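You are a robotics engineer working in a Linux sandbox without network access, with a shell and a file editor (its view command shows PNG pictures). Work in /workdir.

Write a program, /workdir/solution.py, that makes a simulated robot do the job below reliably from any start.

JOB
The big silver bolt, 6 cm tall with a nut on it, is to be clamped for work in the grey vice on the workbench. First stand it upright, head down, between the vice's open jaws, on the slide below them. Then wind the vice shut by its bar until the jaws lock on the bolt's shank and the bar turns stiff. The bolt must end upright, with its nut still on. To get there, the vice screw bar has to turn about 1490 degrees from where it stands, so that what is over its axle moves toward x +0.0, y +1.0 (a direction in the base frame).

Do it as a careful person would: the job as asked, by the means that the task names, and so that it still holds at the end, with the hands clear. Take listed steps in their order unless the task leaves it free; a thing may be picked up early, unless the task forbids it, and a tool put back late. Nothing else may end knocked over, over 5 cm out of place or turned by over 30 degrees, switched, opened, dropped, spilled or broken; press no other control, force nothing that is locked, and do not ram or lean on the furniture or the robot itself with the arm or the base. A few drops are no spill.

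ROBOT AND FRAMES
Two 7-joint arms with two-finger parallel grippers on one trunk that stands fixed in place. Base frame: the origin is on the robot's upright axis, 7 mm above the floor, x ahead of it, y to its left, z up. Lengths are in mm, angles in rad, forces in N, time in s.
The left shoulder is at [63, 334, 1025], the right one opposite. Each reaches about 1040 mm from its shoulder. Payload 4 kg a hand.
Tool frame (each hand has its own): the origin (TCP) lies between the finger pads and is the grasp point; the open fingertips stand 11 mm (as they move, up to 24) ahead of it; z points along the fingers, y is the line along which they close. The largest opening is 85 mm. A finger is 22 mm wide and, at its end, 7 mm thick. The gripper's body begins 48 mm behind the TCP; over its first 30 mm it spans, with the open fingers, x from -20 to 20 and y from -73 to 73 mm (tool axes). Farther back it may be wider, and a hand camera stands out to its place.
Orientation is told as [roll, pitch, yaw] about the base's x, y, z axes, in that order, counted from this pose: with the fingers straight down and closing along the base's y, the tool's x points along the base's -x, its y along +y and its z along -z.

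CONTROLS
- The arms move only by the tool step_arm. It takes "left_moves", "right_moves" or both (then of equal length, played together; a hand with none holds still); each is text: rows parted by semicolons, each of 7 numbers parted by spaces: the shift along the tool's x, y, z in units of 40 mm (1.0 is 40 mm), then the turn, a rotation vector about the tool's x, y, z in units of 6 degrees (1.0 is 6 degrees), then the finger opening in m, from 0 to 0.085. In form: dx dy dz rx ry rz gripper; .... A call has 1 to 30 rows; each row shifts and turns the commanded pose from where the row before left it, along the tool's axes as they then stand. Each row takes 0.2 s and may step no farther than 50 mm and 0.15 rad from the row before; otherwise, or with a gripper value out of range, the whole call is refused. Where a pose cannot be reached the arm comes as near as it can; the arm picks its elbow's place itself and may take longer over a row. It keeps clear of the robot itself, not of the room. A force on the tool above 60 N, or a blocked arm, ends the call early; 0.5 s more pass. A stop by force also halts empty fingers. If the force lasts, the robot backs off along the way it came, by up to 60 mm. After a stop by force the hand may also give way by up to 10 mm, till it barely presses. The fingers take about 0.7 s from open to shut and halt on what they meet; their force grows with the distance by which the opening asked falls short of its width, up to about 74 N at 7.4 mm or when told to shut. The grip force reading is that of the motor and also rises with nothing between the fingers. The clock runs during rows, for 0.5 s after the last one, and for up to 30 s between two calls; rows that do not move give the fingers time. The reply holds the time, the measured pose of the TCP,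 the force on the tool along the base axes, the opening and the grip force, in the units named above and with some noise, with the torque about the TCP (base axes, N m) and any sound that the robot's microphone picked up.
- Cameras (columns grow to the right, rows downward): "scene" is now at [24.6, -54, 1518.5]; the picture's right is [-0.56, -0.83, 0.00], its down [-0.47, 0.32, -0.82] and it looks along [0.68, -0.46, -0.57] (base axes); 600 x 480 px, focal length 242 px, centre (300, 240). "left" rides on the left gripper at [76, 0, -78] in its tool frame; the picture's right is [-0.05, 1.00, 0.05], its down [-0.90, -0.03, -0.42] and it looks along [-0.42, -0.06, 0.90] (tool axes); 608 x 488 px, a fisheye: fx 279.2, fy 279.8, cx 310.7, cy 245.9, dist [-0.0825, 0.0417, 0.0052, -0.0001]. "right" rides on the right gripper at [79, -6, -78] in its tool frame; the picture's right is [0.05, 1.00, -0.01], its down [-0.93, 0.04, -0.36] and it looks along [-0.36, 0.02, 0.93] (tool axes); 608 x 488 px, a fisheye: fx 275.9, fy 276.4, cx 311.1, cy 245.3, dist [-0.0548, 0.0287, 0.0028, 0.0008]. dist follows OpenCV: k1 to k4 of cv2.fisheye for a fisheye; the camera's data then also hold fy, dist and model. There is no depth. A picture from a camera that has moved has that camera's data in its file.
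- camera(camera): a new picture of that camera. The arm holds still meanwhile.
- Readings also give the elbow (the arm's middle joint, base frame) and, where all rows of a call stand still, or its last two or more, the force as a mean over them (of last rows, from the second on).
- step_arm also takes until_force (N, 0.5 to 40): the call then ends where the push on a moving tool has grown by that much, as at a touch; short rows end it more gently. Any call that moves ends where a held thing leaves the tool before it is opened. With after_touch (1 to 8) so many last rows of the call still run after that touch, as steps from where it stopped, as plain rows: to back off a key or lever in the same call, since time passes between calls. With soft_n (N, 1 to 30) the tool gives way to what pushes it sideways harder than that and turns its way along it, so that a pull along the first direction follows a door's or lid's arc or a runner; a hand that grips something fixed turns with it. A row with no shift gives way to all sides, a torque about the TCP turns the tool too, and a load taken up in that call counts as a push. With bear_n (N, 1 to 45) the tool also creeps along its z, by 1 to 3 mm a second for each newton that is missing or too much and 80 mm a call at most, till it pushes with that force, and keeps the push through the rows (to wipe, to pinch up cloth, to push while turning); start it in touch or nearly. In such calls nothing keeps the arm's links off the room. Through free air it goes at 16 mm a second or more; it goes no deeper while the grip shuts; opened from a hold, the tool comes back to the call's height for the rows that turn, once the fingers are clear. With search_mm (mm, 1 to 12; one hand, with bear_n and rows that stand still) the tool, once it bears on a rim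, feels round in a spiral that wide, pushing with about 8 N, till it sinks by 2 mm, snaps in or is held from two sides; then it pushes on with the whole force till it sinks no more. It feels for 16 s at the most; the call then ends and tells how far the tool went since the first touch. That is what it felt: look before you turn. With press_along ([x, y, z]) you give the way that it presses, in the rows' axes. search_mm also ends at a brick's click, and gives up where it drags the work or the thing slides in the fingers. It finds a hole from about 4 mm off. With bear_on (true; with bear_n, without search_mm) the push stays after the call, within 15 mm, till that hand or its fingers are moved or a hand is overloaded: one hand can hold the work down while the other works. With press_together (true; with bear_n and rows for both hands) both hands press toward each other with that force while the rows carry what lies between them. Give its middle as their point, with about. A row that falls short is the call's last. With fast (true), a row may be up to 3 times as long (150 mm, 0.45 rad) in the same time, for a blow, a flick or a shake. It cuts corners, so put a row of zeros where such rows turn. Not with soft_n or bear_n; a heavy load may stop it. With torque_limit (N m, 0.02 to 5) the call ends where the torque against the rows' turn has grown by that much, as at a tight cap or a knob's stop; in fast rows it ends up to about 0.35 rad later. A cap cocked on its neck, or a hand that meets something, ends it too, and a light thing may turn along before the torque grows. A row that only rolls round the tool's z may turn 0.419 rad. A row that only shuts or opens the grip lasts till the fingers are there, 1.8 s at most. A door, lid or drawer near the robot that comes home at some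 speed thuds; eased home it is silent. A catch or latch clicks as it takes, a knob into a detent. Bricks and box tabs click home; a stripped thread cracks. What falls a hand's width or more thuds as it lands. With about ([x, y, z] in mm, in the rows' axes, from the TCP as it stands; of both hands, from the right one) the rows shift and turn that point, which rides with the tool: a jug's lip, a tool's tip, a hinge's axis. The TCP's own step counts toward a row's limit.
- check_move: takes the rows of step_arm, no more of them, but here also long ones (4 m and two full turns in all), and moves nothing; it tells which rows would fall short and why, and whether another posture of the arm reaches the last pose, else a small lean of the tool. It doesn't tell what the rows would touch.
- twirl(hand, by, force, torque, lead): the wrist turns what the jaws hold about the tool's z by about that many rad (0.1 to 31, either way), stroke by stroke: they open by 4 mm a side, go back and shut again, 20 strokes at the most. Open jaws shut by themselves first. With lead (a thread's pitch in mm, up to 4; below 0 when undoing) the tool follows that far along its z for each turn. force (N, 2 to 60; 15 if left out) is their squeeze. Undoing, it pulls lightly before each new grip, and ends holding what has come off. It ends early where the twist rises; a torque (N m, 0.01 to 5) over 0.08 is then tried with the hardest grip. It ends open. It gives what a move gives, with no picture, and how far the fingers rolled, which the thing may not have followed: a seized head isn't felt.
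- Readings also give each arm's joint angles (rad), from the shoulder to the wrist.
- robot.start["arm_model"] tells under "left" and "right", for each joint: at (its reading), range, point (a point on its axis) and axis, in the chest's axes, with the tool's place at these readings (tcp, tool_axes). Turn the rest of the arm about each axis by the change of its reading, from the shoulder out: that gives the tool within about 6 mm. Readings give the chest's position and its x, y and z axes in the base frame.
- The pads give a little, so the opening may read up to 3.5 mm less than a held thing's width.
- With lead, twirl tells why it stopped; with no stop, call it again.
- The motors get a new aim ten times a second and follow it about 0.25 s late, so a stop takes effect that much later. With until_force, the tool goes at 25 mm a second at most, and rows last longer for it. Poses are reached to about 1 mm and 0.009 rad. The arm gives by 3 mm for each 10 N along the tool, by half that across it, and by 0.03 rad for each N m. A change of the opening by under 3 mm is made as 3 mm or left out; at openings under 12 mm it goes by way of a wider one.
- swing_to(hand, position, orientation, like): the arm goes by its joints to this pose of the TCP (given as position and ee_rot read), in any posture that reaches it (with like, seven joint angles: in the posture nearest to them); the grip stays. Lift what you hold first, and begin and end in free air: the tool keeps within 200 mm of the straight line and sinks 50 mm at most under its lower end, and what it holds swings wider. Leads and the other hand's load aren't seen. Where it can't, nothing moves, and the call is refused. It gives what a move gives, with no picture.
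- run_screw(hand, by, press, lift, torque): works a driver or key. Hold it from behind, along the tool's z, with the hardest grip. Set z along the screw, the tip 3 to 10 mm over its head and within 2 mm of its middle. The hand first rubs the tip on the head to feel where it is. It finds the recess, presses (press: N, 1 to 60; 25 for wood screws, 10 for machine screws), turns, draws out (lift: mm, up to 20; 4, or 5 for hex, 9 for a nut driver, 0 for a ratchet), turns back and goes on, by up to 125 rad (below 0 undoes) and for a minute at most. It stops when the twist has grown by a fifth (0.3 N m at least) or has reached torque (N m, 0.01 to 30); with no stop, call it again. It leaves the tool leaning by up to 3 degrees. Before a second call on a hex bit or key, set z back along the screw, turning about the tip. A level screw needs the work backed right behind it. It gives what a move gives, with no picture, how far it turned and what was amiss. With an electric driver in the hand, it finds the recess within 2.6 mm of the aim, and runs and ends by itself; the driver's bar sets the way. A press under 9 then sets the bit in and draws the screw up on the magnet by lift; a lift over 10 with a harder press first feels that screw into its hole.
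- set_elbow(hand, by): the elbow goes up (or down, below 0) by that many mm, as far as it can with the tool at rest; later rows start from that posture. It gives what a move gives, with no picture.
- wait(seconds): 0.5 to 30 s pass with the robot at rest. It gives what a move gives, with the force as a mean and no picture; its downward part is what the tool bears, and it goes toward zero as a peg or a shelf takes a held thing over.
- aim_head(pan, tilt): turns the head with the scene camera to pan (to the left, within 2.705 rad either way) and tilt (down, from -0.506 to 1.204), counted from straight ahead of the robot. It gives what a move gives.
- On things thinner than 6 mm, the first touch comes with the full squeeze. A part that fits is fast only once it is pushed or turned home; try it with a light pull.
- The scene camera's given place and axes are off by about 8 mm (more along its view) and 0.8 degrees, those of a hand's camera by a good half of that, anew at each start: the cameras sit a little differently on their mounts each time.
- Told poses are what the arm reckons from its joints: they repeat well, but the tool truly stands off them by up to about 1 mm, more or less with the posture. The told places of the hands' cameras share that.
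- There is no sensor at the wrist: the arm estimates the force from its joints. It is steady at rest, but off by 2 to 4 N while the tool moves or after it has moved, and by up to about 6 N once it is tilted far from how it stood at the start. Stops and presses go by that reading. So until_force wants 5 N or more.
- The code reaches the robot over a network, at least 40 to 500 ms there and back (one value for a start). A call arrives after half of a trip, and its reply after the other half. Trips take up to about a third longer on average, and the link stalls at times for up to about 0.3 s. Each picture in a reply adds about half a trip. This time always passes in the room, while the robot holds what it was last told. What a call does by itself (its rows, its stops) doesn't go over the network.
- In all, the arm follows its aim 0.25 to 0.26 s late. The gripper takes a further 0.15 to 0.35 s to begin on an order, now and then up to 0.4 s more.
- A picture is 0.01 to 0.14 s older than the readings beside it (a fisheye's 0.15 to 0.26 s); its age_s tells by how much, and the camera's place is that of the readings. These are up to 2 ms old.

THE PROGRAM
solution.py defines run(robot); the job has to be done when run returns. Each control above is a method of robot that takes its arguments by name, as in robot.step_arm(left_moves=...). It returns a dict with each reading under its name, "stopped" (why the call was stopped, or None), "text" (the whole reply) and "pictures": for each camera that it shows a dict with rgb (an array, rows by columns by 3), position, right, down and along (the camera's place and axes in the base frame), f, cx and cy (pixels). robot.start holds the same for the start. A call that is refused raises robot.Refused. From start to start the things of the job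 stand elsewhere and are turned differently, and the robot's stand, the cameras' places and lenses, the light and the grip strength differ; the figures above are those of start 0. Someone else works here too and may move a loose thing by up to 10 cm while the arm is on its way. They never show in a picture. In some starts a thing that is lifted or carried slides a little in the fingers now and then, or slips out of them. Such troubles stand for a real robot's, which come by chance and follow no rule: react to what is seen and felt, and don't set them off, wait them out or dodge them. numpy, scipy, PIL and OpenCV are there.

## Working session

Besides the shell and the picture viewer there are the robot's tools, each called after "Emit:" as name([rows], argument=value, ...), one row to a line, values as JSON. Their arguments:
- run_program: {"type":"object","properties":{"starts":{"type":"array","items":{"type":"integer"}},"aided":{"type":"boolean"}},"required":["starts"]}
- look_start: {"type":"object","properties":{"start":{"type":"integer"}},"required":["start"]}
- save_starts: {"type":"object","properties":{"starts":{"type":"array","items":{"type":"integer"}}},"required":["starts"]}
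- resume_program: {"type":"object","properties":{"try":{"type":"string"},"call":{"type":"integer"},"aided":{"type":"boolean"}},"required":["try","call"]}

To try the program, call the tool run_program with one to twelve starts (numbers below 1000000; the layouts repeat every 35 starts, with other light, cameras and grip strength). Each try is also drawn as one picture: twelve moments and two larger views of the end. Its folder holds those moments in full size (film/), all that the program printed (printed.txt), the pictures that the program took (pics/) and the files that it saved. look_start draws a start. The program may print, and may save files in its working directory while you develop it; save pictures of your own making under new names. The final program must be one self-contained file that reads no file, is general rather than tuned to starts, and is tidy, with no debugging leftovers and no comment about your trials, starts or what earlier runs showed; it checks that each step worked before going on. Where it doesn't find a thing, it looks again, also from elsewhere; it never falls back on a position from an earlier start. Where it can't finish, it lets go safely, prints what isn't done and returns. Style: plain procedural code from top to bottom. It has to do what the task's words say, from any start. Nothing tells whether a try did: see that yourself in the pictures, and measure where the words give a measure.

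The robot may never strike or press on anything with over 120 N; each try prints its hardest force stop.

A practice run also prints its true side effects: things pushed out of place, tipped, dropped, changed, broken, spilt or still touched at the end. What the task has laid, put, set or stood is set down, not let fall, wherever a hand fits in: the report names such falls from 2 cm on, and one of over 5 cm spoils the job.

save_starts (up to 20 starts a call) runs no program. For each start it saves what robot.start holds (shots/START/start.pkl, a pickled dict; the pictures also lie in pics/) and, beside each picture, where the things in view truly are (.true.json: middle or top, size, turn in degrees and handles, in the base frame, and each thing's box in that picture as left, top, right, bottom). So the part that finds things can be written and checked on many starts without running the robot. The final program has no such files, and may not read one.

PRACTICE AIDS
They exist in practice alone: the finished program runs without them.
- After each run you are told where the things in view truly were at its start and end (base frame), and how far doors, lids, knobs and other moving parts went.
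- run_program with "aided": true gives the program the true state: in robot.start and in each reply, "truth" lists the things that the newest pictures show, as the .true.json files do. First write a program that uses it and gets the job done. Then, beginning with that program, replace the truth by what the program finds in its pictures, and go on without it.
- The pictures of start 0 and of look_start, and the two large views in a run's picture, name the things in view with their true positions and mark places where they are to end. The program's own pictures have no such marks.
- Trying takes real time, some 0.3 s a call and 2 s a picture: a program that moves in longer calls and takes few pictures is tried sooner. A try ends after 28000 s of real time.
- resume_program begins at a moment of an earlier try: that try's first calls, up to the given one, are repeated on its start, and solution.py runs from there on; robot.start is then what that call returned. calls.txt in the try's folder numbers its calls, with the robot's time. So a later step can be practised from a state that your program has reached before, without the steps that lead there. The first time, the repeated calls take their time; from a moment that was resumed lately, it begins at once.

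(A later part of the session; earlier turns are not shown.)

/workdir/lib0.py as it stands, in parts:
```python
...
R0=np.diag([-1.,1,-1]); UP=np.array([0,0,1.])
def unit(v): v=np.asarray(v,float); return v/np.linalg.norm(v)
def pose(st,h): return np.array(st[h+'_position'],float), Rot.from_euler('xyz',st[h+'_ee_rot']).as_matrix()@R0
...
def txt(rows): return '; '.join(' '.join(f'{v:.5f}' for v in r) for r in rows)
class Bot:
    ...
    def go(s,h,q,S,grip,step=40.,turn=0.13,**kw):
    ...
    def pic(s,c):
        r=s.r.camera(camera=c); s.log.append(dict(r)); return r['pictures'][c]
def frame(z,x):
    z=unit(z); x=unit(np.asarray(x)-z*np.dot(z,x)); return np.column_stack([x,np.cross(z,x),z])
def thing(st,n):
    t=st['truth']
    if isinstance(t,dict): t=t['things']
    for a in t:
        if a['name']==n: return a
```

View /workdir/v/a.png

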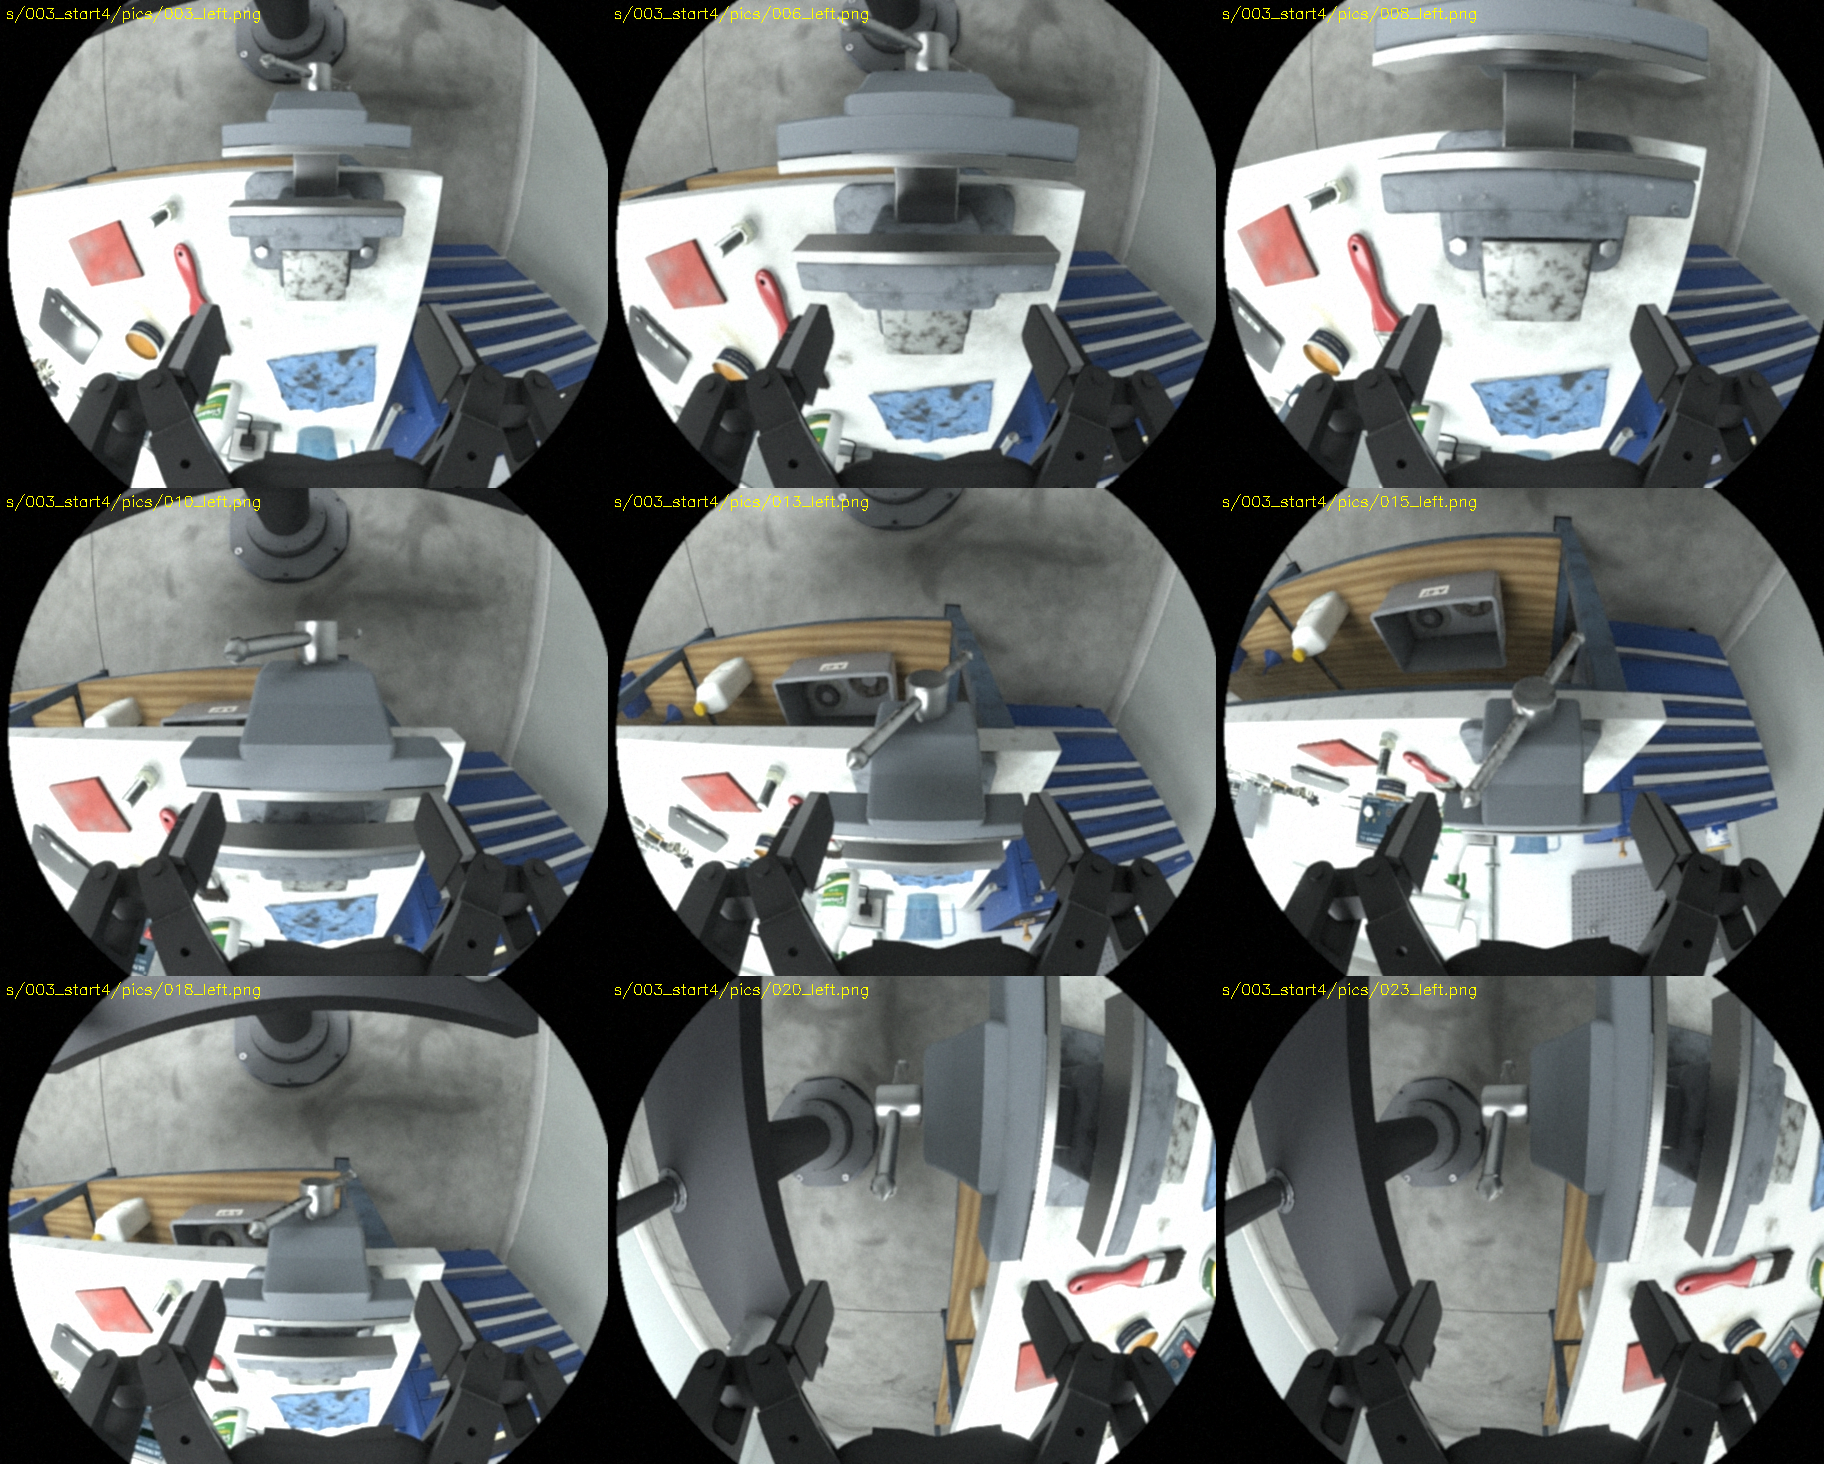

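View /workdir/v/b.png

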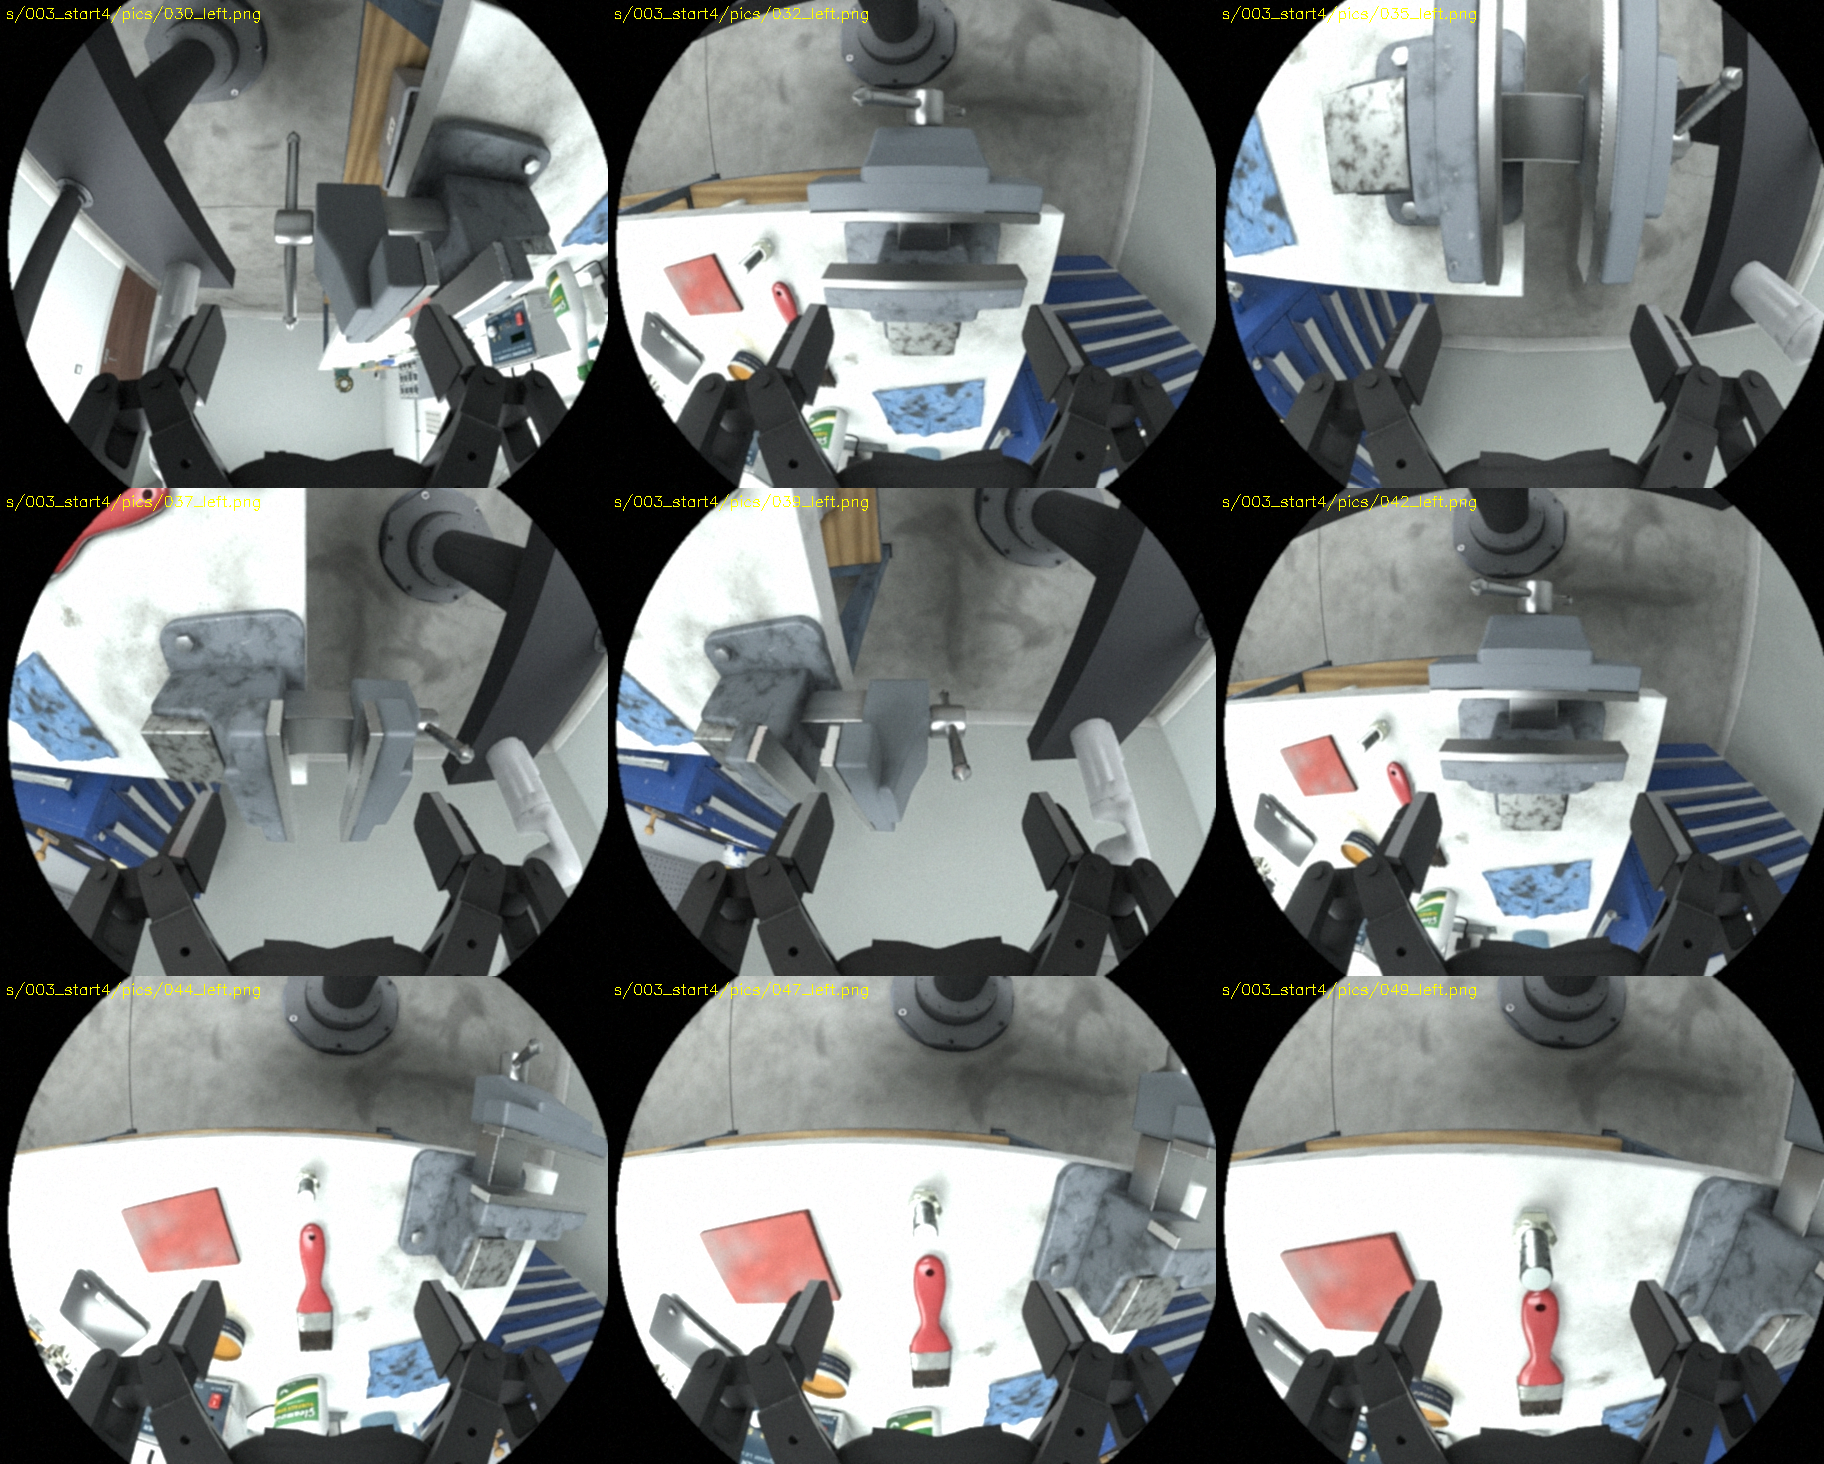

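View /workdir/runs/003_start4/film.png

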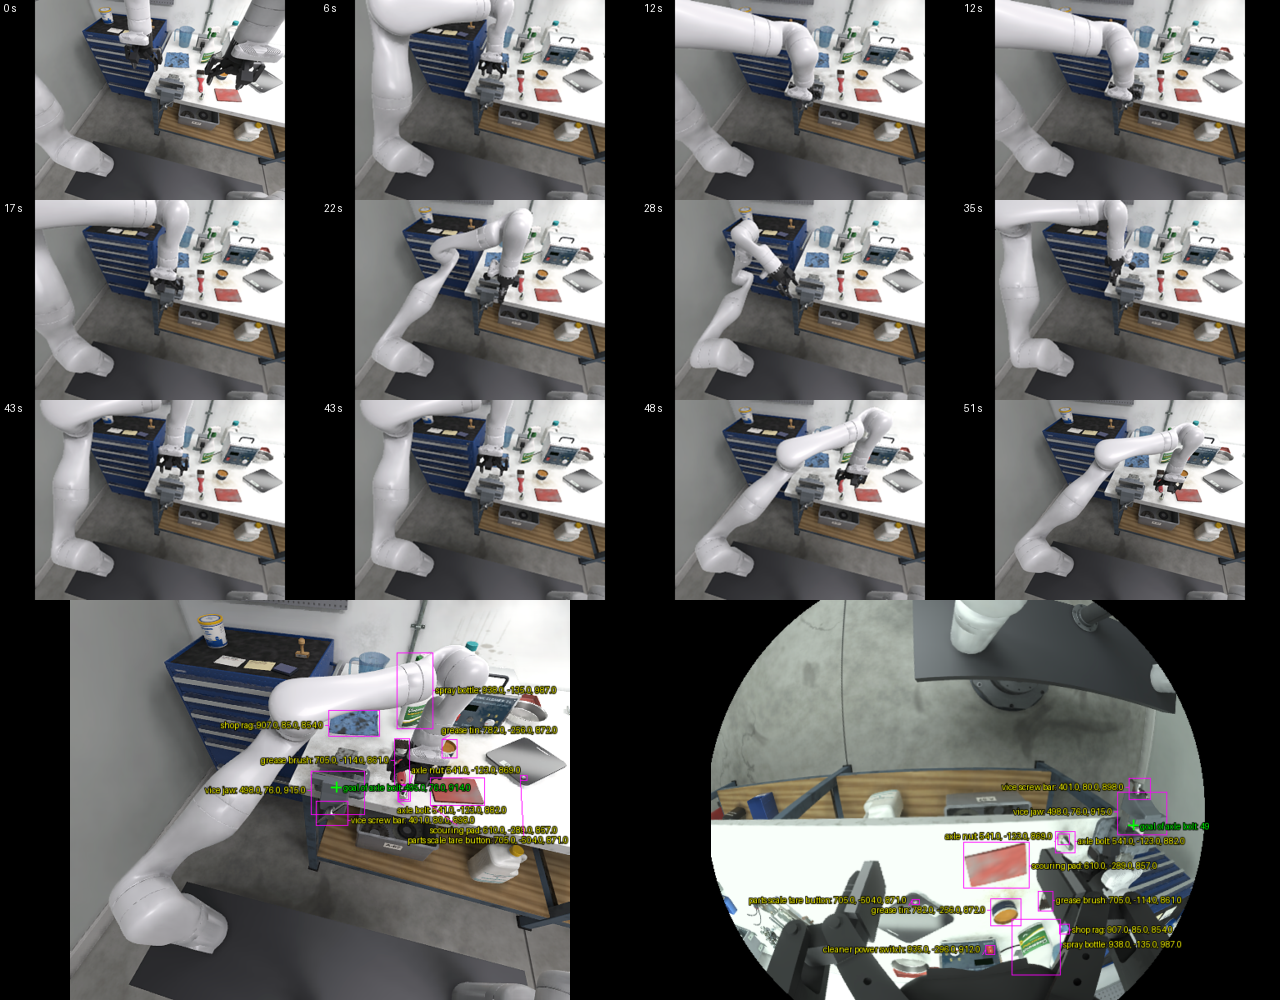

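```bash
cd /workdir; cat > geo.py <<'E'
import numpy as np, cv2, pickle, json, glob
from scipy.spatial.transform import Rotation as Rot
from scipy.optimize import least_squares
from lib0 import unit, UP, R0, thing
def axes(c): return np.column_stack([c['right'],c['down'],c['along']])
def project(c,P):
    q=(np.asarray(P,float)-c['position'])@axes(c)
    if 'dist' not in c: return q[...,:2]/q[...,2:]*c['f']+[c['cx'],c['cy']]
    r=np.maximum(np.hypot(q[...,0],q[...,1]),1e-9); t=np.arctan2(r,q[...,2]); k=c['dist']; t2=t*t
    d=t*(1+t2*(k[0]+t2*(k[1]+t2*(k[2]+t2*k[3]))))/r
    return np.stack([q[...,0]*d*c['f']+c['cx'],q[...,1]*d*c['fy']+c['cy']],-1)
def rays_cam(c,uv):
    uv=np.asarray(uv,float); x=(uv[...,0]-c['cx'])/c['f']; y=(uv[...,1]-c['cy'])/c.get('fy',c['f'])
    if 'dist' not in c:
        v=np.stack([x,y,x*0+1],-1); return v/np.linalg.norm(v,axis=-1,keepdims=True)
    d=np.maximum(np.hypot(x,y),1e-9); T=np.linspace(0,1.7,2000); k=c['dist']; t2=T*T
    t=np.interp(d,T*(1+t2*(k[0]+t2*(k[1]+t2*(k[2]+t2*k[3])))),T)
    return np.stack([x/d*np.sin(t),y/d*np.sin(t),np.cos(t)],-1)
def rays(c,uv): return rays_cam(c,uv)@axes(c).T
def corrected(c,m):
    A=axes(c); B=A@Rot.from_rotvec(m[3:6]).as_matrix()
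    return dict(c,position=c['position']+A@m[:3],right=B[:,0],down=B[:,1],along=B[:,2])
def tri(cs,uvs):
    A=np.zeros((3,3));b=np.zeros(3)
    for c,uv in zip(cs,uvs):
        d=unit(rays(c,uv));M=np.eye(3)-np.outer(d,d);A+=M;b+=M@c['position']
    P=np.linalg.solve(A,b)
    return P,[np.round(project(c,P)-uv,1) for c,uv in zip(cs,uvs)]
def handeye(ps,verbose=True,extra=False):
    sift=cv2.SIFT_create(contrastThreshold=0.02)
    F=[]
    for p in ps:
        g=cv2.cvtColor(p['rgb'],cv2.COLOR_RGB2GRAY)
        k,d=sift.detectAndCompute(g,None); F.append((np.array([a.pt for a in k])-0.25,d))
    M=[]
    for i in range(len(ps)):
        for j in range(i):
            if np.linalg.norm(ps[i]['position']-ps[j]['position'])<25: continue
            for a,b in cv2.BFMatcher().knnMatch(F[i][1],F[j][1],k=2):
                if a.distance<0.7*b.distance:
                    u,v=F[i][0][a.queryIdx],F[j][0][a.trainIdx]
                    if np.linalg.norm(u-v)>3: M.append((i,j,*u,*v))
    M=np.array(M);I=M[:,0].astype(int);J=M[:,1].astype(int)
    A=np.array([axes(p) for p in ps]);C=np.array([p['position'] for p in ps])
    def res(m):
        c=ps[0] if not extra else dict(ps[0],f=ps[0]['f']*(1+m[6]),fy=ps[0]['fy']*(1+m[6]),cx=ps[0]['cx']+m[7],cy=ps[0]['cy']+m[8])
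        ra=rays_cam(c,M[:,2:4]);rb=rays_cam(c,M[:,4:6])
        B=A@Rot.from_rotvec(m[3:6]).as_matrix();D=C+A@m[:3]
        a=np.einsum('nij,nj->ni',B[I],ra);b=np.einsum('nij,nj->ni',B[J],rb);t=D[I]-D[J];t/=np.linalg.norm(t,axis=1)[:,None]
        na=np.cross(t,a);nb=np.cross(t,b)
        return 279*(na*b).sum(1)/np.sqrt((na**2).sum(1)+(nb**2).sum(1))
    m=np.zeros(9 if extra else 6)
    for s in (4,1,.4):
        r=least_squares(res,m,loss='cauchy',f_scale=s,x_scale=[1,1,1,.003,.003,.003,.003,1,1][:len(m)]);m=r.x
    if verbose: print(len(M),'matches; mount',np.round(m[:3],2),np.round(np.degrees(m[3:6]),2),np.round(m[6:],4),'med res',np.median(abs(res(m*0))).round(2),np.median(abs(res(m))).round(2))
    return m
E
cat > t1.py <<'E'
from geo import *
L=pickle.load(open('runs/003_start4/log.pkl','rb'))
print(L[0].keys())
ps=[l['pictures']['left'] for l in L]
m=handeye(ps); handeye(ps,extra=True); handeye(ps[:7]); handeye(ps[10:])
pickle.dump([corrected(p,m) for p in ps],open('cal4.pkl','wb'))
E
python3 t1.py
```

```text
dict_keys(['stopped', 'text', 'taken', 'truth', 'pictures'])
10213 matches; mount [1.81 1.72 7.1 ] [0.2  0.01 0.16] [] med res 1.55 1.04
10213 matches; mount [1.77 2.24 5.99] [ 0.07 -0.11  0.15] [ 0.004  -0.544   1.0274] med res 1.55 1.03
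1645 matches; mount [33.52  4.28 12.83] [0.67 0.02 0.07] [] med res 0.94 0.87
2226 matches; mount [2.19 1.35 7.56] [ 0.21 -0.07  0.24] [] med res 2.73 0.89
```

```bash
cd /workdir; python3 - <<'E'
import re
s=open('geo.py').read()
s=s.replace("    return m\n","    handeye.last=(M,res(m))\n    return m\n")
open('geo.py','w').write(s)
E
cat > t1.py <<'E'
from geo import *
L=pickle.load(open('runs/003_start4/log.pkl','rb'))
ps=[l['pictures']['left'] for l in L]
print(L[0]['taken'],{k:v for k,v in ps[0].items() if k!='rgb'})
m=handeye(ps); M,r=handeye.last
print(np.histogram(abs(r),[0,.25,.5,1,2,4,8,1e9])[0])
for i in range(len(ps)):
    print(i,' '.join('%5.1f'%np.median(abs(r[(M[:,0]==i)&(M[:,1]==j)])) if ((M[:,0]==i)&(M[:,1]==j)).sum()>40 else '     ' for j in range(i)))
E
python3 t1.py
```

```text
 {'position': array([ 451.4,   70.9, 1173.5]), 'right': array([0.0328, 0.9995, 0.0087]), 'down': array([ 0.9048, -0.0334,  0.4244]), 'along': array([ 0.4244, -0.0061, -0.9055]), 'f': 263.4, 'cx': 312.7, 'cy': 243.5, 'fy': 263.9, 'dist': array([-0.0217,  0.0346,  0.0018, -0.0001]), 'model': 'fisheye', 'age_s': 0.223}
10213 matches; mount [1.81 1.72 7.1 ] [0.2  0.01 0.16] [] med res 1.55 1.04
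[2101 1478 1461  991  388  391 3403]
0 
1   1.1
2   0.3   0.9
3   0.9   1.1   0.5
4        14.0         1.0
5                           0.8
6   0.7   1.2   0.3   0.8   0.6   1.9
7   0.7   1.0         0.7                  
8   1.2   1.2         0.6               1.3      
9         1.0         0.7               1.6            
10   1.7   1.1         0.6               7.3   0.8   0.6   0.8
11                                      21.3  13.3                  
12   0.4   1.1   0.3   0.5   7.5         0.7   0.5   0.5   0.6   0.8      
13   0.9   1.3                                                               0.6
14                                                                                    
15                                                                                       0.4
16   0.3   1.0   0.3   0.6   0.5         0.4   0.4   0.4   0.5   0.7  27.3         0.4            
17   0.9         6.4   1.2                    47.1  17.9                     0.8         0.4   0.7   0.4
18   0.6   2.0         3.6                          33.7  44.7       105.8   1.3         0.4   1.0         0.4
19   2.7   1.5         1.8               1.5                                 0.6         0.6   0.8   1.4   0.5   0.3
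```

```bash
cd /workdir; cat > t2.py <<'E'
from geo import *
ps=pickle.load(open('cal4.pkl','rb'))
def crop(i,x0,y0,w,h,s=3):
    im=cv2.resize(ps[i]['rgb'][y0:y0+h,x0:x0+w,::-1],None,fx=s,fy=s,interpolation=cv2.INTER_CUBIC)
    im=(255*(im/255.)**0.7).astype(np.uint8)
    for x in range((x0//20+1)*20,x0+w,20):
        X=int((x-x0+.5)*s);cv2.line(im,(X,0),(X,8),(0,0,255));cv2.putText(im,str(x),(X-12,20),0,.4,(0,0,255))
    for y in range((y0//20+1)*20,y0+h,20):
        Y=int((y-y0+.5)*s);cv2.line(im,(0,Y),(8,Y),(0,0,255));cv2.putText(im,str(y),(10,Y+4),0,.4,(0,0,255))
    return im
cv2.imwrite('v/a.png',np.vstack([np.hstack([crop(11,250,100,340,260),crop(14,130,110,350,260)]),np.hstack([crop(15,60,100,340,260),crop(3,150,110,350,260)])]))
E
python3 t2.py
```

```text
(no output)
```

View /workdir/v/a.png

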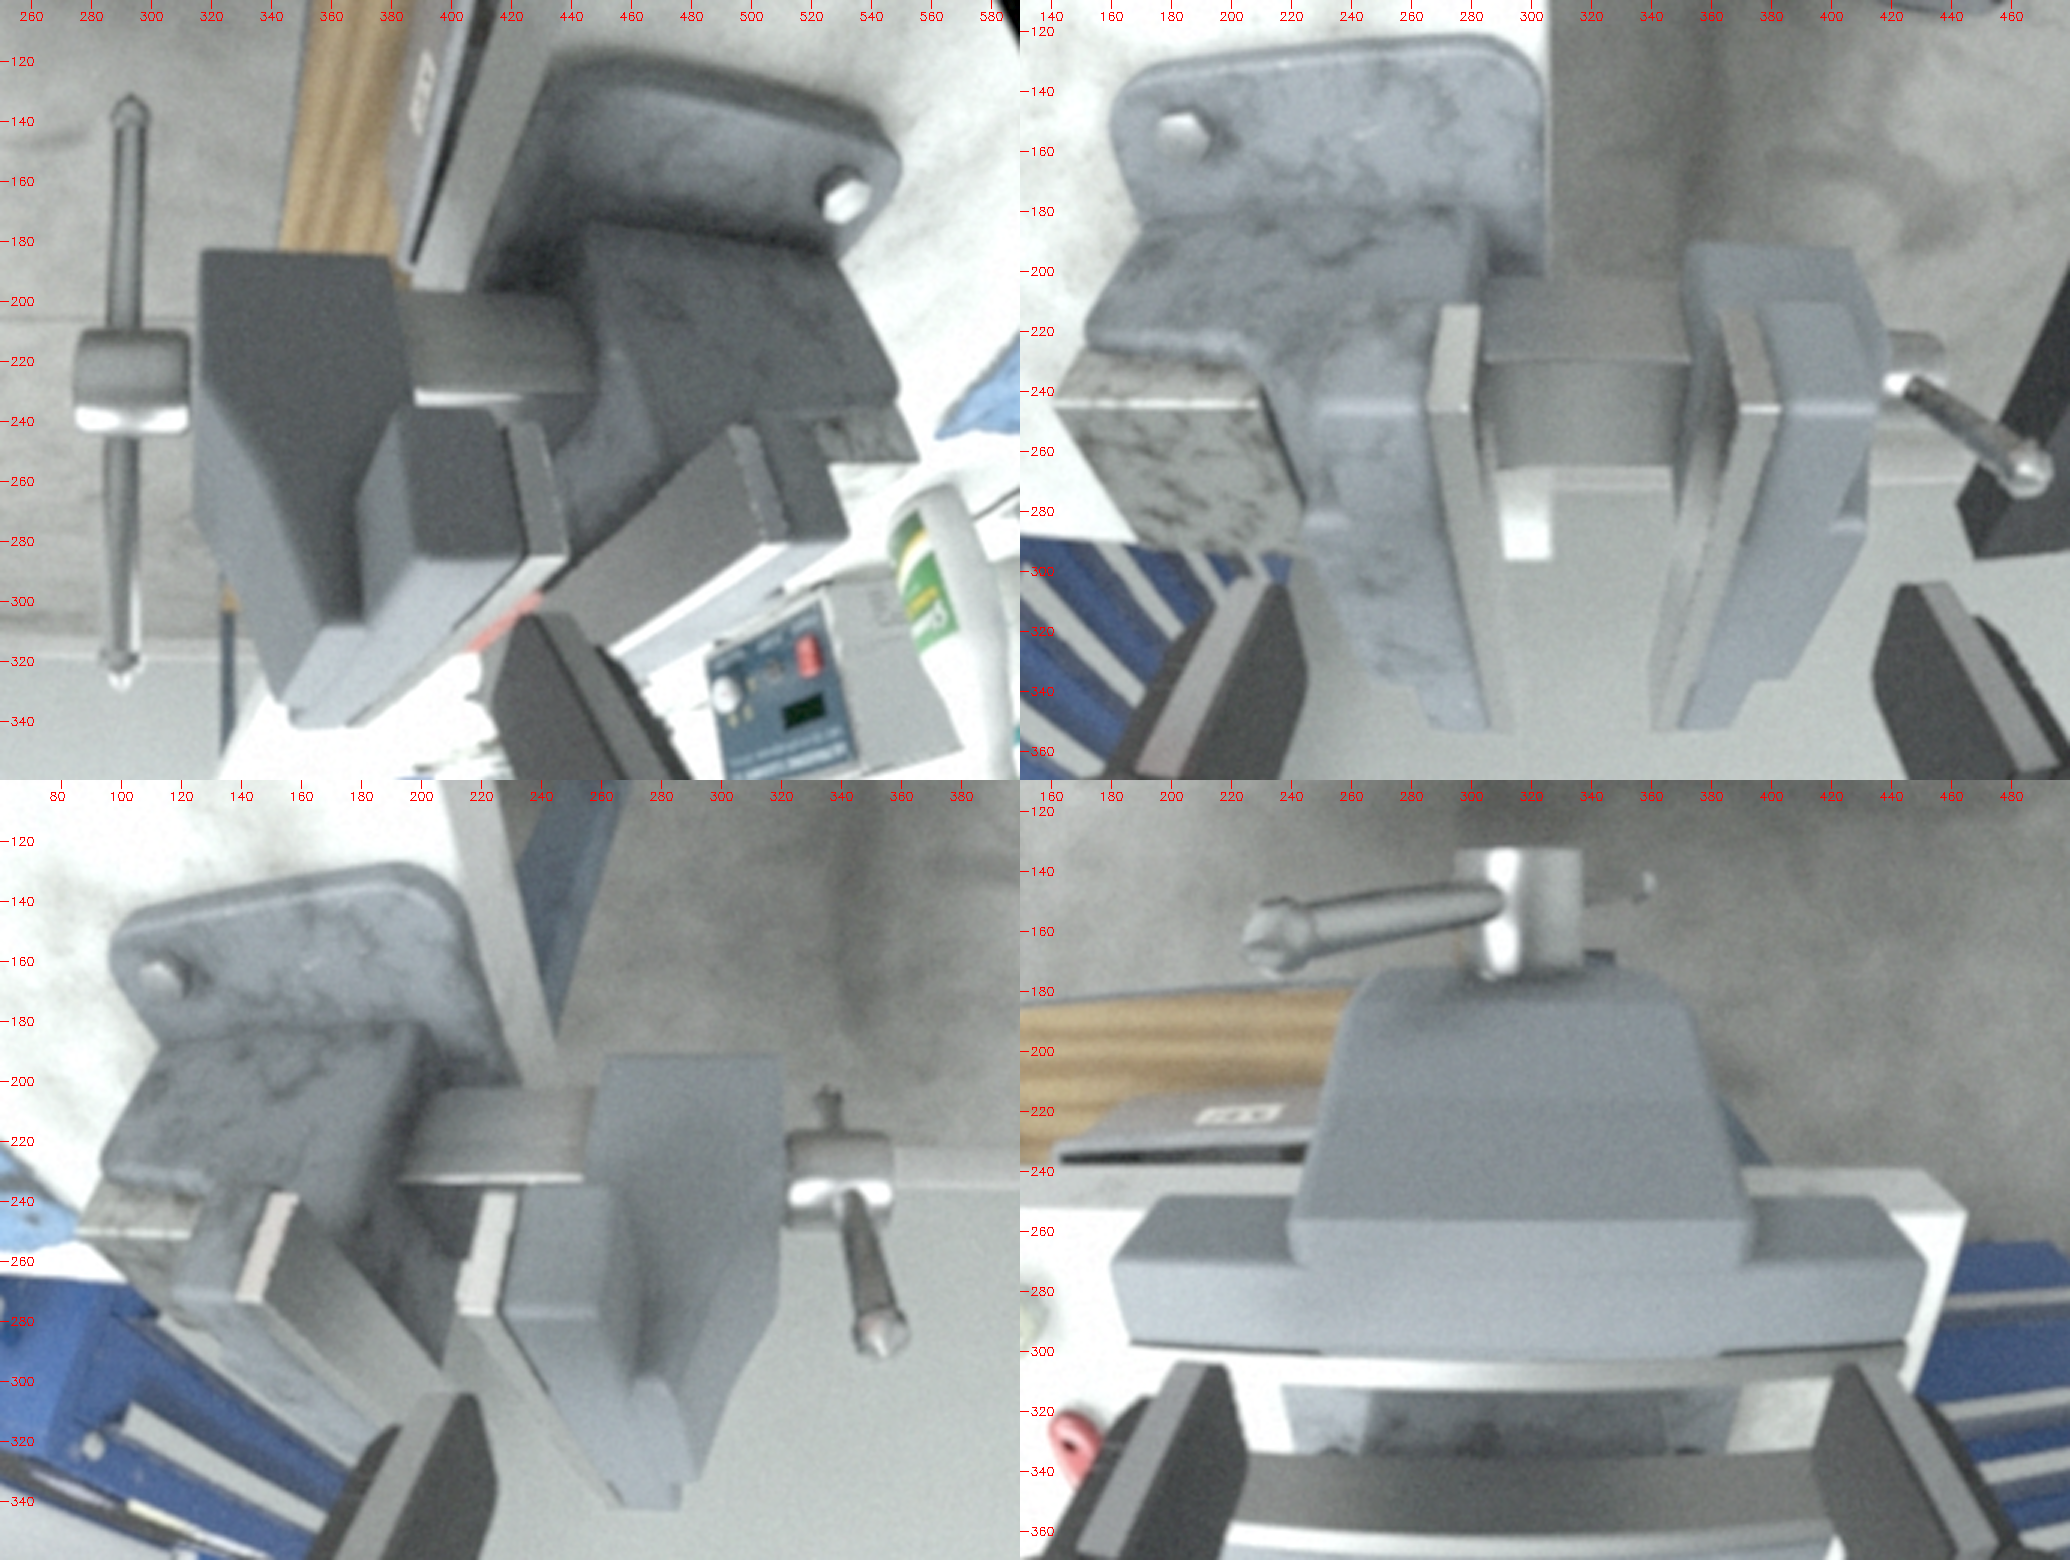

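```bash
cd /workdir; cat > t3.py <<'E'
from geo import *
ps=pickle.load(open('cal4.pkl','rb'))
T={11:(250,100,0,0),14:(130,110,1020,0),15:(60,100,0,780),3:(150,110,1020,780)}
O=np.array([495,76,914.]);V=Rot.from_euler('z',-2.3,degrees=True).as_matrix()
def t(name,**kw):
    cs=[];uv=[]
    for k,(X,Y) in kw.items():
        i=int(k[1:]);x0,y0,a,b=T[i];cs.append(ps[i]);uv.append(np.array([x0+(X-a)/3-.5,y0+(Y-b)/3-.5]))
    P,r=tri(cs,uv);print(name,np.round((P-O)@V,1),r)
t('ball up',p11=(121,665),p14=(2027,470),p15=(881,1333),p3=(1278,935))
t('ball dn',p11=(130,113),p15=(830,1103),p3=(1641,884))
t('hub',p11=(131,381),p15=(840,1180),p3=(1520,906))
t('mov plate top inner right',p14=(1741,410),p15=(456,1314))
t('mov plate top outer right',p14=(1779,410),p15=(495,1314),p3=(1131,1346))
t('mov plate bot inner right',p14=(1718,310),p15=(475,1191))
t('fix plate top inner right',p14=(1468,410),p15=(262,1302))
t('fix plate top outer right',p14=(1427,410),p15=(236,1300))
t('fix plate bot inner right',p14=(1481,305),p15=(299,1194))
t('mov body top outer right',p14=(1877,408),p15=(597,1311),p3=(1113,1263))
t('mov body top outer left',p11=(420,558),p3=(1926,1263))
t('mov plate top outer left',p11=(527,557),p3=(1904,1341))
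t('mov body bot outer left',p11=(400,410),p3=(1870,1197))
t('mov body bot outer right',p15=(608,1186),p3=(1162,1197),p14=(1846,303))
t('bolt right',p14=(1184,132),p15=(160,975))
t('anvil back right',p14=(1054,405),p15=(78,1230))
t('anvil front right',p14=(1259,402),p15=(190,1236))
t('mov bottom front right',p14=(1853,250),p15=(783,1054))
t('mov bottom back right',p14=(1688,243),p15=(603,1054))
t('mov top front right',p15=(668,1380),p3=(1292,1220),p14=(1864,523))
t('mov top front left',p11=(322,626),p3=(1748,1220))
t('slide top right at mov',p14=(1688,361),p15=(584,1181))
t('slide bot right at mov',p14=(1678,276),p15=(596,1086))
E
python3 t3.py
```

```text
ball up [-95.5 -36.9  48.7] [array([0.1, 0.1]), array([ 0.1, -1.1]), array([0.3, 1. ]), array([0.6, 0.2])]
ball dn [-95.9  39.5 -82.6] [array([-0.4,  0.1]), array([-0.4, -0. ]), array([ 0. , -0.2])]
hub [-93.4   0.5 -17.7] [array([ 0.1, -0.1]), array([-0. ,  0.1]), array([-0.1, -0.1])]
mov plate top inner right [-21.5 -69.6  62.1] [array([-0.3, -0.7]), array([0.3, 0.6])]
mov plate top outer right [-28.1 -69.3  61.6] [array([ 0.7, -1. ]), array([0. , 0.5]), array([0.5, 0.6])]
mov plate bot inner right [-20.7 -70.7  38.9] [array([-0.8, -1.8]), array([0.8, 1.7])]
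fix plate top inner right [ 19.8 -68.2  61. ] [array([-0.2, -0.4]), array([0.2, 0.4])]
fix plate top outer right [ 26.1 -68.3  61.1] [array([-0.2, -0.5]), array([0.3, 0.4])]
fix plate bot inner right [ 19.5 -68.9  37.2] [array([-0. , -0.1]), array([0.1, 0.1])]
mov body top outer right [-45.  -68.9  60.5] [array([ 0.5, -1.3]), array([-0.2,  1.1]), array([0.6, 0.2])]
mov body top outer left [-45.5  69.5  60.7] [array([0.5, 0.2]), array([-0. , -0.4])]
mov plate top outer left [-28.8  69.8  61. ] [array([-0.2, -0.1]), array([0. , 0.2])]
mov body bot outer left [-45.6  69.5  35.4] [array([-0., -0.]), array([0., 0.])]
mov body bot outer right [-45.1 -69.9  36.1] [array([1.5, 0.1]), array([-0.3,  0.7]), array([-0.8, -0.3])]
bolt right [111.6 -67.  -45.5] [array([-0.3, -0.5]), array([0.3, 0.4])]
anvil back right [139.2 -26.4  20.7] [array([-0.3, -0.6]), array([0.3, 0.4])]
anvil front right [ 70.  -42.2  32.8] [array([-1.1, -2.6]), array([1.1, 2.1])]
mov bottom front right [-76.6 -33.  -34. ] [array([-0.1, -0.2]), array([0.1, 0.2])]
mov bottom back right [-28.5 -33.1 -34.1] [array([-0.1, -0.3]), array([0.2, 0.3])]
mov top front right [-53.1 -35.7  59.2] [array([-0. ,  1.7]), array([0.6, 0.1]), array([ 0.1, -1.9])]
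mov top front left [-54.   35.   59.8] [array([0.5, 0.2]), array([-0. , -0.7])]
slide top right at mov [-25.9 -20.1  -1.2] [array([-0.2, -0.5]), array([0.3, 0.5])]
slide bot right at mov [-25.9 -25.1 -29.8] [array([-0.2, -0.4]), array([0.2, 0.4])]
```

```bash
cd /workdir; cat lib0.py > solution.py; cat >> solution.py <<'E'
def run(robot):
    b=Bot(robot)
    bar=thing(robot.start,'vice screw bar'); bolt=thing(robot.start,'axle bolt')
    a=unit(bar['axis']); l=np.cross(UP,a)
    V=np.column_stack([a,l,UP]); O=np.array(bar['handles'][0])+V@[96,0,16]
    h='left'
    def show(t=''):
        s=b.st; print(t,s['clock'],np.round((pose(s,h)[0]-O)@V,1),s[h+'_ee_rot'],s[h+'_wrist_force'],s[h+'_opening'],s[h+'_gripper_force'],s['stopped'],[x for x in s['text'].split('\n') if not x.startswith(('left','right','chest','head','clock'))])
    def rows(t,**kw): b.st=robot.step_arm(left_moves=t,**kw); show(t[:30])
    def truth():
        b.pic(h); print([ (t['name'],t.get('centre'),t.get('tilt'),t.get('now')) for t in b.log[-1]['truth'] if t['name'][:4] in('axle','vice')])
    b.go('right',[330,-450,1200],R0,85)
    print(dict(robot.check_move(left_moves='-20 0 0 0 0 0 0.085; 20 0 0 0 0 0 0.085; 0 0 0 0 0 20 0.085')))
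    print(dict(robot.check_move(left_moves='-1 0 0 0 0 0 0.085')))
    c=np.array(bolt['centre'])
    b.go(h,c+[0,0,130],R0,50); truth()
    for i in range(3): rows('0 0 0 0 0 0 0.05')
    c=np.array(thing(b.log[-1],'axle bolt')['centre'])
    b.go(h,c+[0,0,30],R0,50,step=20); truth()
    rows('0 0 0 0 0 0 0'); truth()
    b.go(h,c+[0,0,190],R0,0,step=20); truth(); show()
    D=frame(-UP,-a)
    b.go(h,O+[0,0,140],D,0,step=20); truth(); show()
    b.go(h,O+[0,0,128],D,0,step=20); truth(); show()
    b.go(h,O+[0,0,70],D,0,step=10,until_force=8); truth(); show()
    b.go(h,O+[0,0,50],D,0,step=1.5,until_force=6); truth(); show()
    rows('0 0 0 0 0 0 0.04'); truth()
    b.go(h,O+[0,0,130],D,40,step=15); truth(); show()
    print('CRANK')
    T=frame(a-UP,-UP)
    def at(deg,r=58,d=10):
        t=np.radians(deg); return O+V@[-96+d+(deg+30)/60,r*np.sin(t),-16+r*np.cos(t)]-24*T[:,2]+UP*-d
    b.go(h,O+V@[-170,-50,110],T,0)
    b.go(h,at(-70,d=-30),T,0); truth()
    b.go(h,at(-70),T,0,step=10,until_force=8); truth(); show()
    def arc(d0,d1,step,**kw):
        p,R=pose(b.st,h); pts=[p]+[at(d) for d in np.arange(d0+step,d1+.1,step)]
        b.st=robot.step_arm(left_moves=txt([[*(R.T@d/40),0,0,0,0] for d in np.diff(pts,axis=0)]),**kw); show(d1)
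    d=-70
    while d<1300:
        s=90 if d<300 else 180
        arc(d,d+s,10,until_force=20); d+=s; truth()
        if b.st['stopped']: break
    else:
      while d<1520:
        arc(d,d+10,2,until_force=20); d+=10; truth()
        if b.st['stopped'] or np.linalg.norm(b.st['left_wrist_force'])>40: break
    arc(d-30,d-25,5); truth()
    b.go(h,at(d-25,d=-40),T,0); truth()
    b.go(h,O+[0,0,200],D,85); b.go(h,O+V@[80,0,120],D,85); truth()
    pickle.dump(b.log,open('log.pkl','wb'))
E
```

```text
(no output)
```

Emit:
run_program(starts=[4], aided=true)

```text
start 4: the program ran to its end; ended at 151 s after 72 calls; force stops 0; side effects: none; picture: runs/004_start4/film.png
truly, at the start (base frame, mm): axle bolt middle [541.0, -123.0, 882.0], turned -122.0 degrees; vice screw bar middle [401.0, 80.0, 898.0], turned to 2280.0 degrees (shut 0.0, open 200.0); vice jaw middle [498.0, 76.0, 915.0], slid to 38.0 (shut 0.0, open 80.0); axle nut middle [541.0, -123.0, 869.0], turned -122.0 degrees; scouring pad middle [610.0, -289.0, 857.0]
truly, at the end (base frame, mm): axle bolt middle [506.0, 75.0, 944.0], turned -137.0 degrees; vice jaws top [495.0, 76.0, 914.0], turned -92.0 degrees; vice screw bar middle [427.0, 79.0, 898.0], turned to 708.7 degrees (shut 0.0, open 200.0); axle nut middle [506.0, 75.0, 931.0], turned -137.0 degrees; vice jaw middle [524.0, 75.0, 915.0], slid to 11.8 (shut 0.0, open 80.0); grease brush middle [705.0, -114.0, 861.0], turned 2.0 degrees; shop rag middle [907.0, 85.0, 854.0], its own corners [[797.0, 172.0, 853.0], [826.0, -24.0, 855.0], [1018.0, 2.0, 854.0], [995.0, 193.0, 854.0]], 100% lying open; spray bottle trigger middle [917.0, -104.0, 1078.0], turned to -0.0 degrees (shut 0.0, open 20.0); scouring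 pad middle [610.0, -289.0, 857.0]; grease tin middle [782.0, -256.0, 872.0], turned -130.0 degrees; spray bottle middle [938.0, -135.0, 987.0], turned -55.0 degrees
truly, parts that move: vice screw bar turns from 0 (shut) to 200 (open) degrees: 2280 at the start, 708.7 to 2280 on the way, 708.7 at the end; vice jaw slides from 0 (shut) to 80 (open) mm: 38 at the start, 11.8 to 38 on the way, 11.8 at the end; spray bottle trigger turns from 0 (shut) to 20 (open) degrees: -0 at the start, -0 to -0 on the way, -0 at the end; parts scale tare button slides from 0 (shut) to 2 (open) mm: -0 at the start, -0 to -0 on the way, -0 at the end; cleaner power switch turns from -9 (shut) to 9 (open) degrees: -9 at the start, -9 to -9 on the way, -9 at the end
 bolt', [506.0, 75.0, 944.0], 0, None), ('vice screw bar', [427.0, 79.0, 898.0], None, 747.0), ('axle nut', [506.0, 75.0, 931.0], 0, None), ('vice jaw', [524.0, 75.0, 915.0], None, 12.4)]
1490 135.7 [-78.   44.3  28.2] [-0.005, -0.787, -0.044] [-3.0, -3.2, 4.2] 0.0 32.2 None []
[('axle bolt', [506.0, 75.0, 944.0], 0, None), ('vice screw bar', [427.0, 79.0, 898.0], None, 736.9), ('axle nut', [506.0, 75.0, 931.0], 0, None), ('vice jaw', [524.0, 75.0, 915.0], None, 12.3)]
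1500 138.1 [-77.3  50.4  20. ] [-0.007, -0.787, -0.042] [-3.0, -3.7, 3.7] 0.0 31.6 None []
[('axle bolt', [506.0, 75.0, 944.0], 0, None), ('vice jaws', None, None, None), ('vice screw bar', [427.0, 79.0, 898.0], None, 727.3), ('axle nut', [506.0, 75.0, 931.0], 0, None), ('vice jaw', [524.0, 75.0, 915.0], None, 12.1)]
1510 140.3 [-77.9  53.5  11.4] [-0.007, -0.789, -0.042] [-2.6, -4.1, 4.9] 0.0 32.2 None []
[('axle bolt', [506.0, 75.0, 944.0], 0, None), ('vice jaws', None, None, None), ('vice screw bar', [427.0, 79.0, 898.0], None, 717.4), ('axle nut', [506.0, 75.0, 931.0], 0, None), ('vice jaw', [524.0, 75.0, 915.0], None, 12.0)]
1520 142.8 [-76.9  57.8   2.3] [-0.009, -0.791, -0.042] [-2.1, -3.4, 7.6] 0.0 32.3 None []
[('axle bolt', [506.0, 75.0, 944.0], 0, None), ('vice jaws', None, None, None), ('vice screw bar', [427.0, 79.0, 898.0], None, 708.7), ('axle nut', [506.0, 75.0, 931.0], 0, None), ('vice jaw', [524.0, 75.0, 915.0], None, 11.8)]
1495 144.3 [-78.2  48.3  21.9] [-0.004, -0.785, -0.044] [-2.5, -0.2, 0.9] 0.0 31.6 None []
[('axle bolt', [506.0, 75.0, 944.0], 0, None), ('vice jaws', None, None, None), ('vice screw bar', [427.0, 79.0, 898.0], None, 708.7), ('axle nut', [506.0, 75.0, 931.0], 0, None), ('vice jaw', [524.0, 75.0, 915.0], None, 11.8)]
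go left [369.4 128.7 988.2] err [ 0.2 -0.4 -0. ] 0.004 [-0.031, 0.745, -1.799, 2.388, 1.414, 1.66, 0.789] []
[('axle bolt', [506.0, 75.0, 944.0], 0, None), ('vice jaws', None, None, None), ('vice screw bar', [427.0, 79.0, 898.0], None, 708.7), ('axle nut', [506.0, 75.0, 931.0], 0, None), ('vice jaw', [524.0, 75.0, 915.0], None, 11.8)]
go left [ 494.9   76.2 1114. ] err [ 0.4 -1.1 -0.5] 0.008 [0.01, 0.84, -1.532, 0.99, 0.911, 1.927, 2.077] []
go left [ 574.9   73.  1034. ] err [1.1 0.7 0.5] 0.005 [0.049, 0.942, -1.307, 0.908, 0.922, 1.766, 2.239] []
[('axle bolt', [506.0, 75.0, 944.0], 0, None), ('vice screw bar', [427.0, 79.0, 898.0], None, 708.7), ('axle nut', [506.0, 75.0, 931.0], 0, None), ('vice jaw', [524.0, 75.0, 915.0], None, 11.8)]
```

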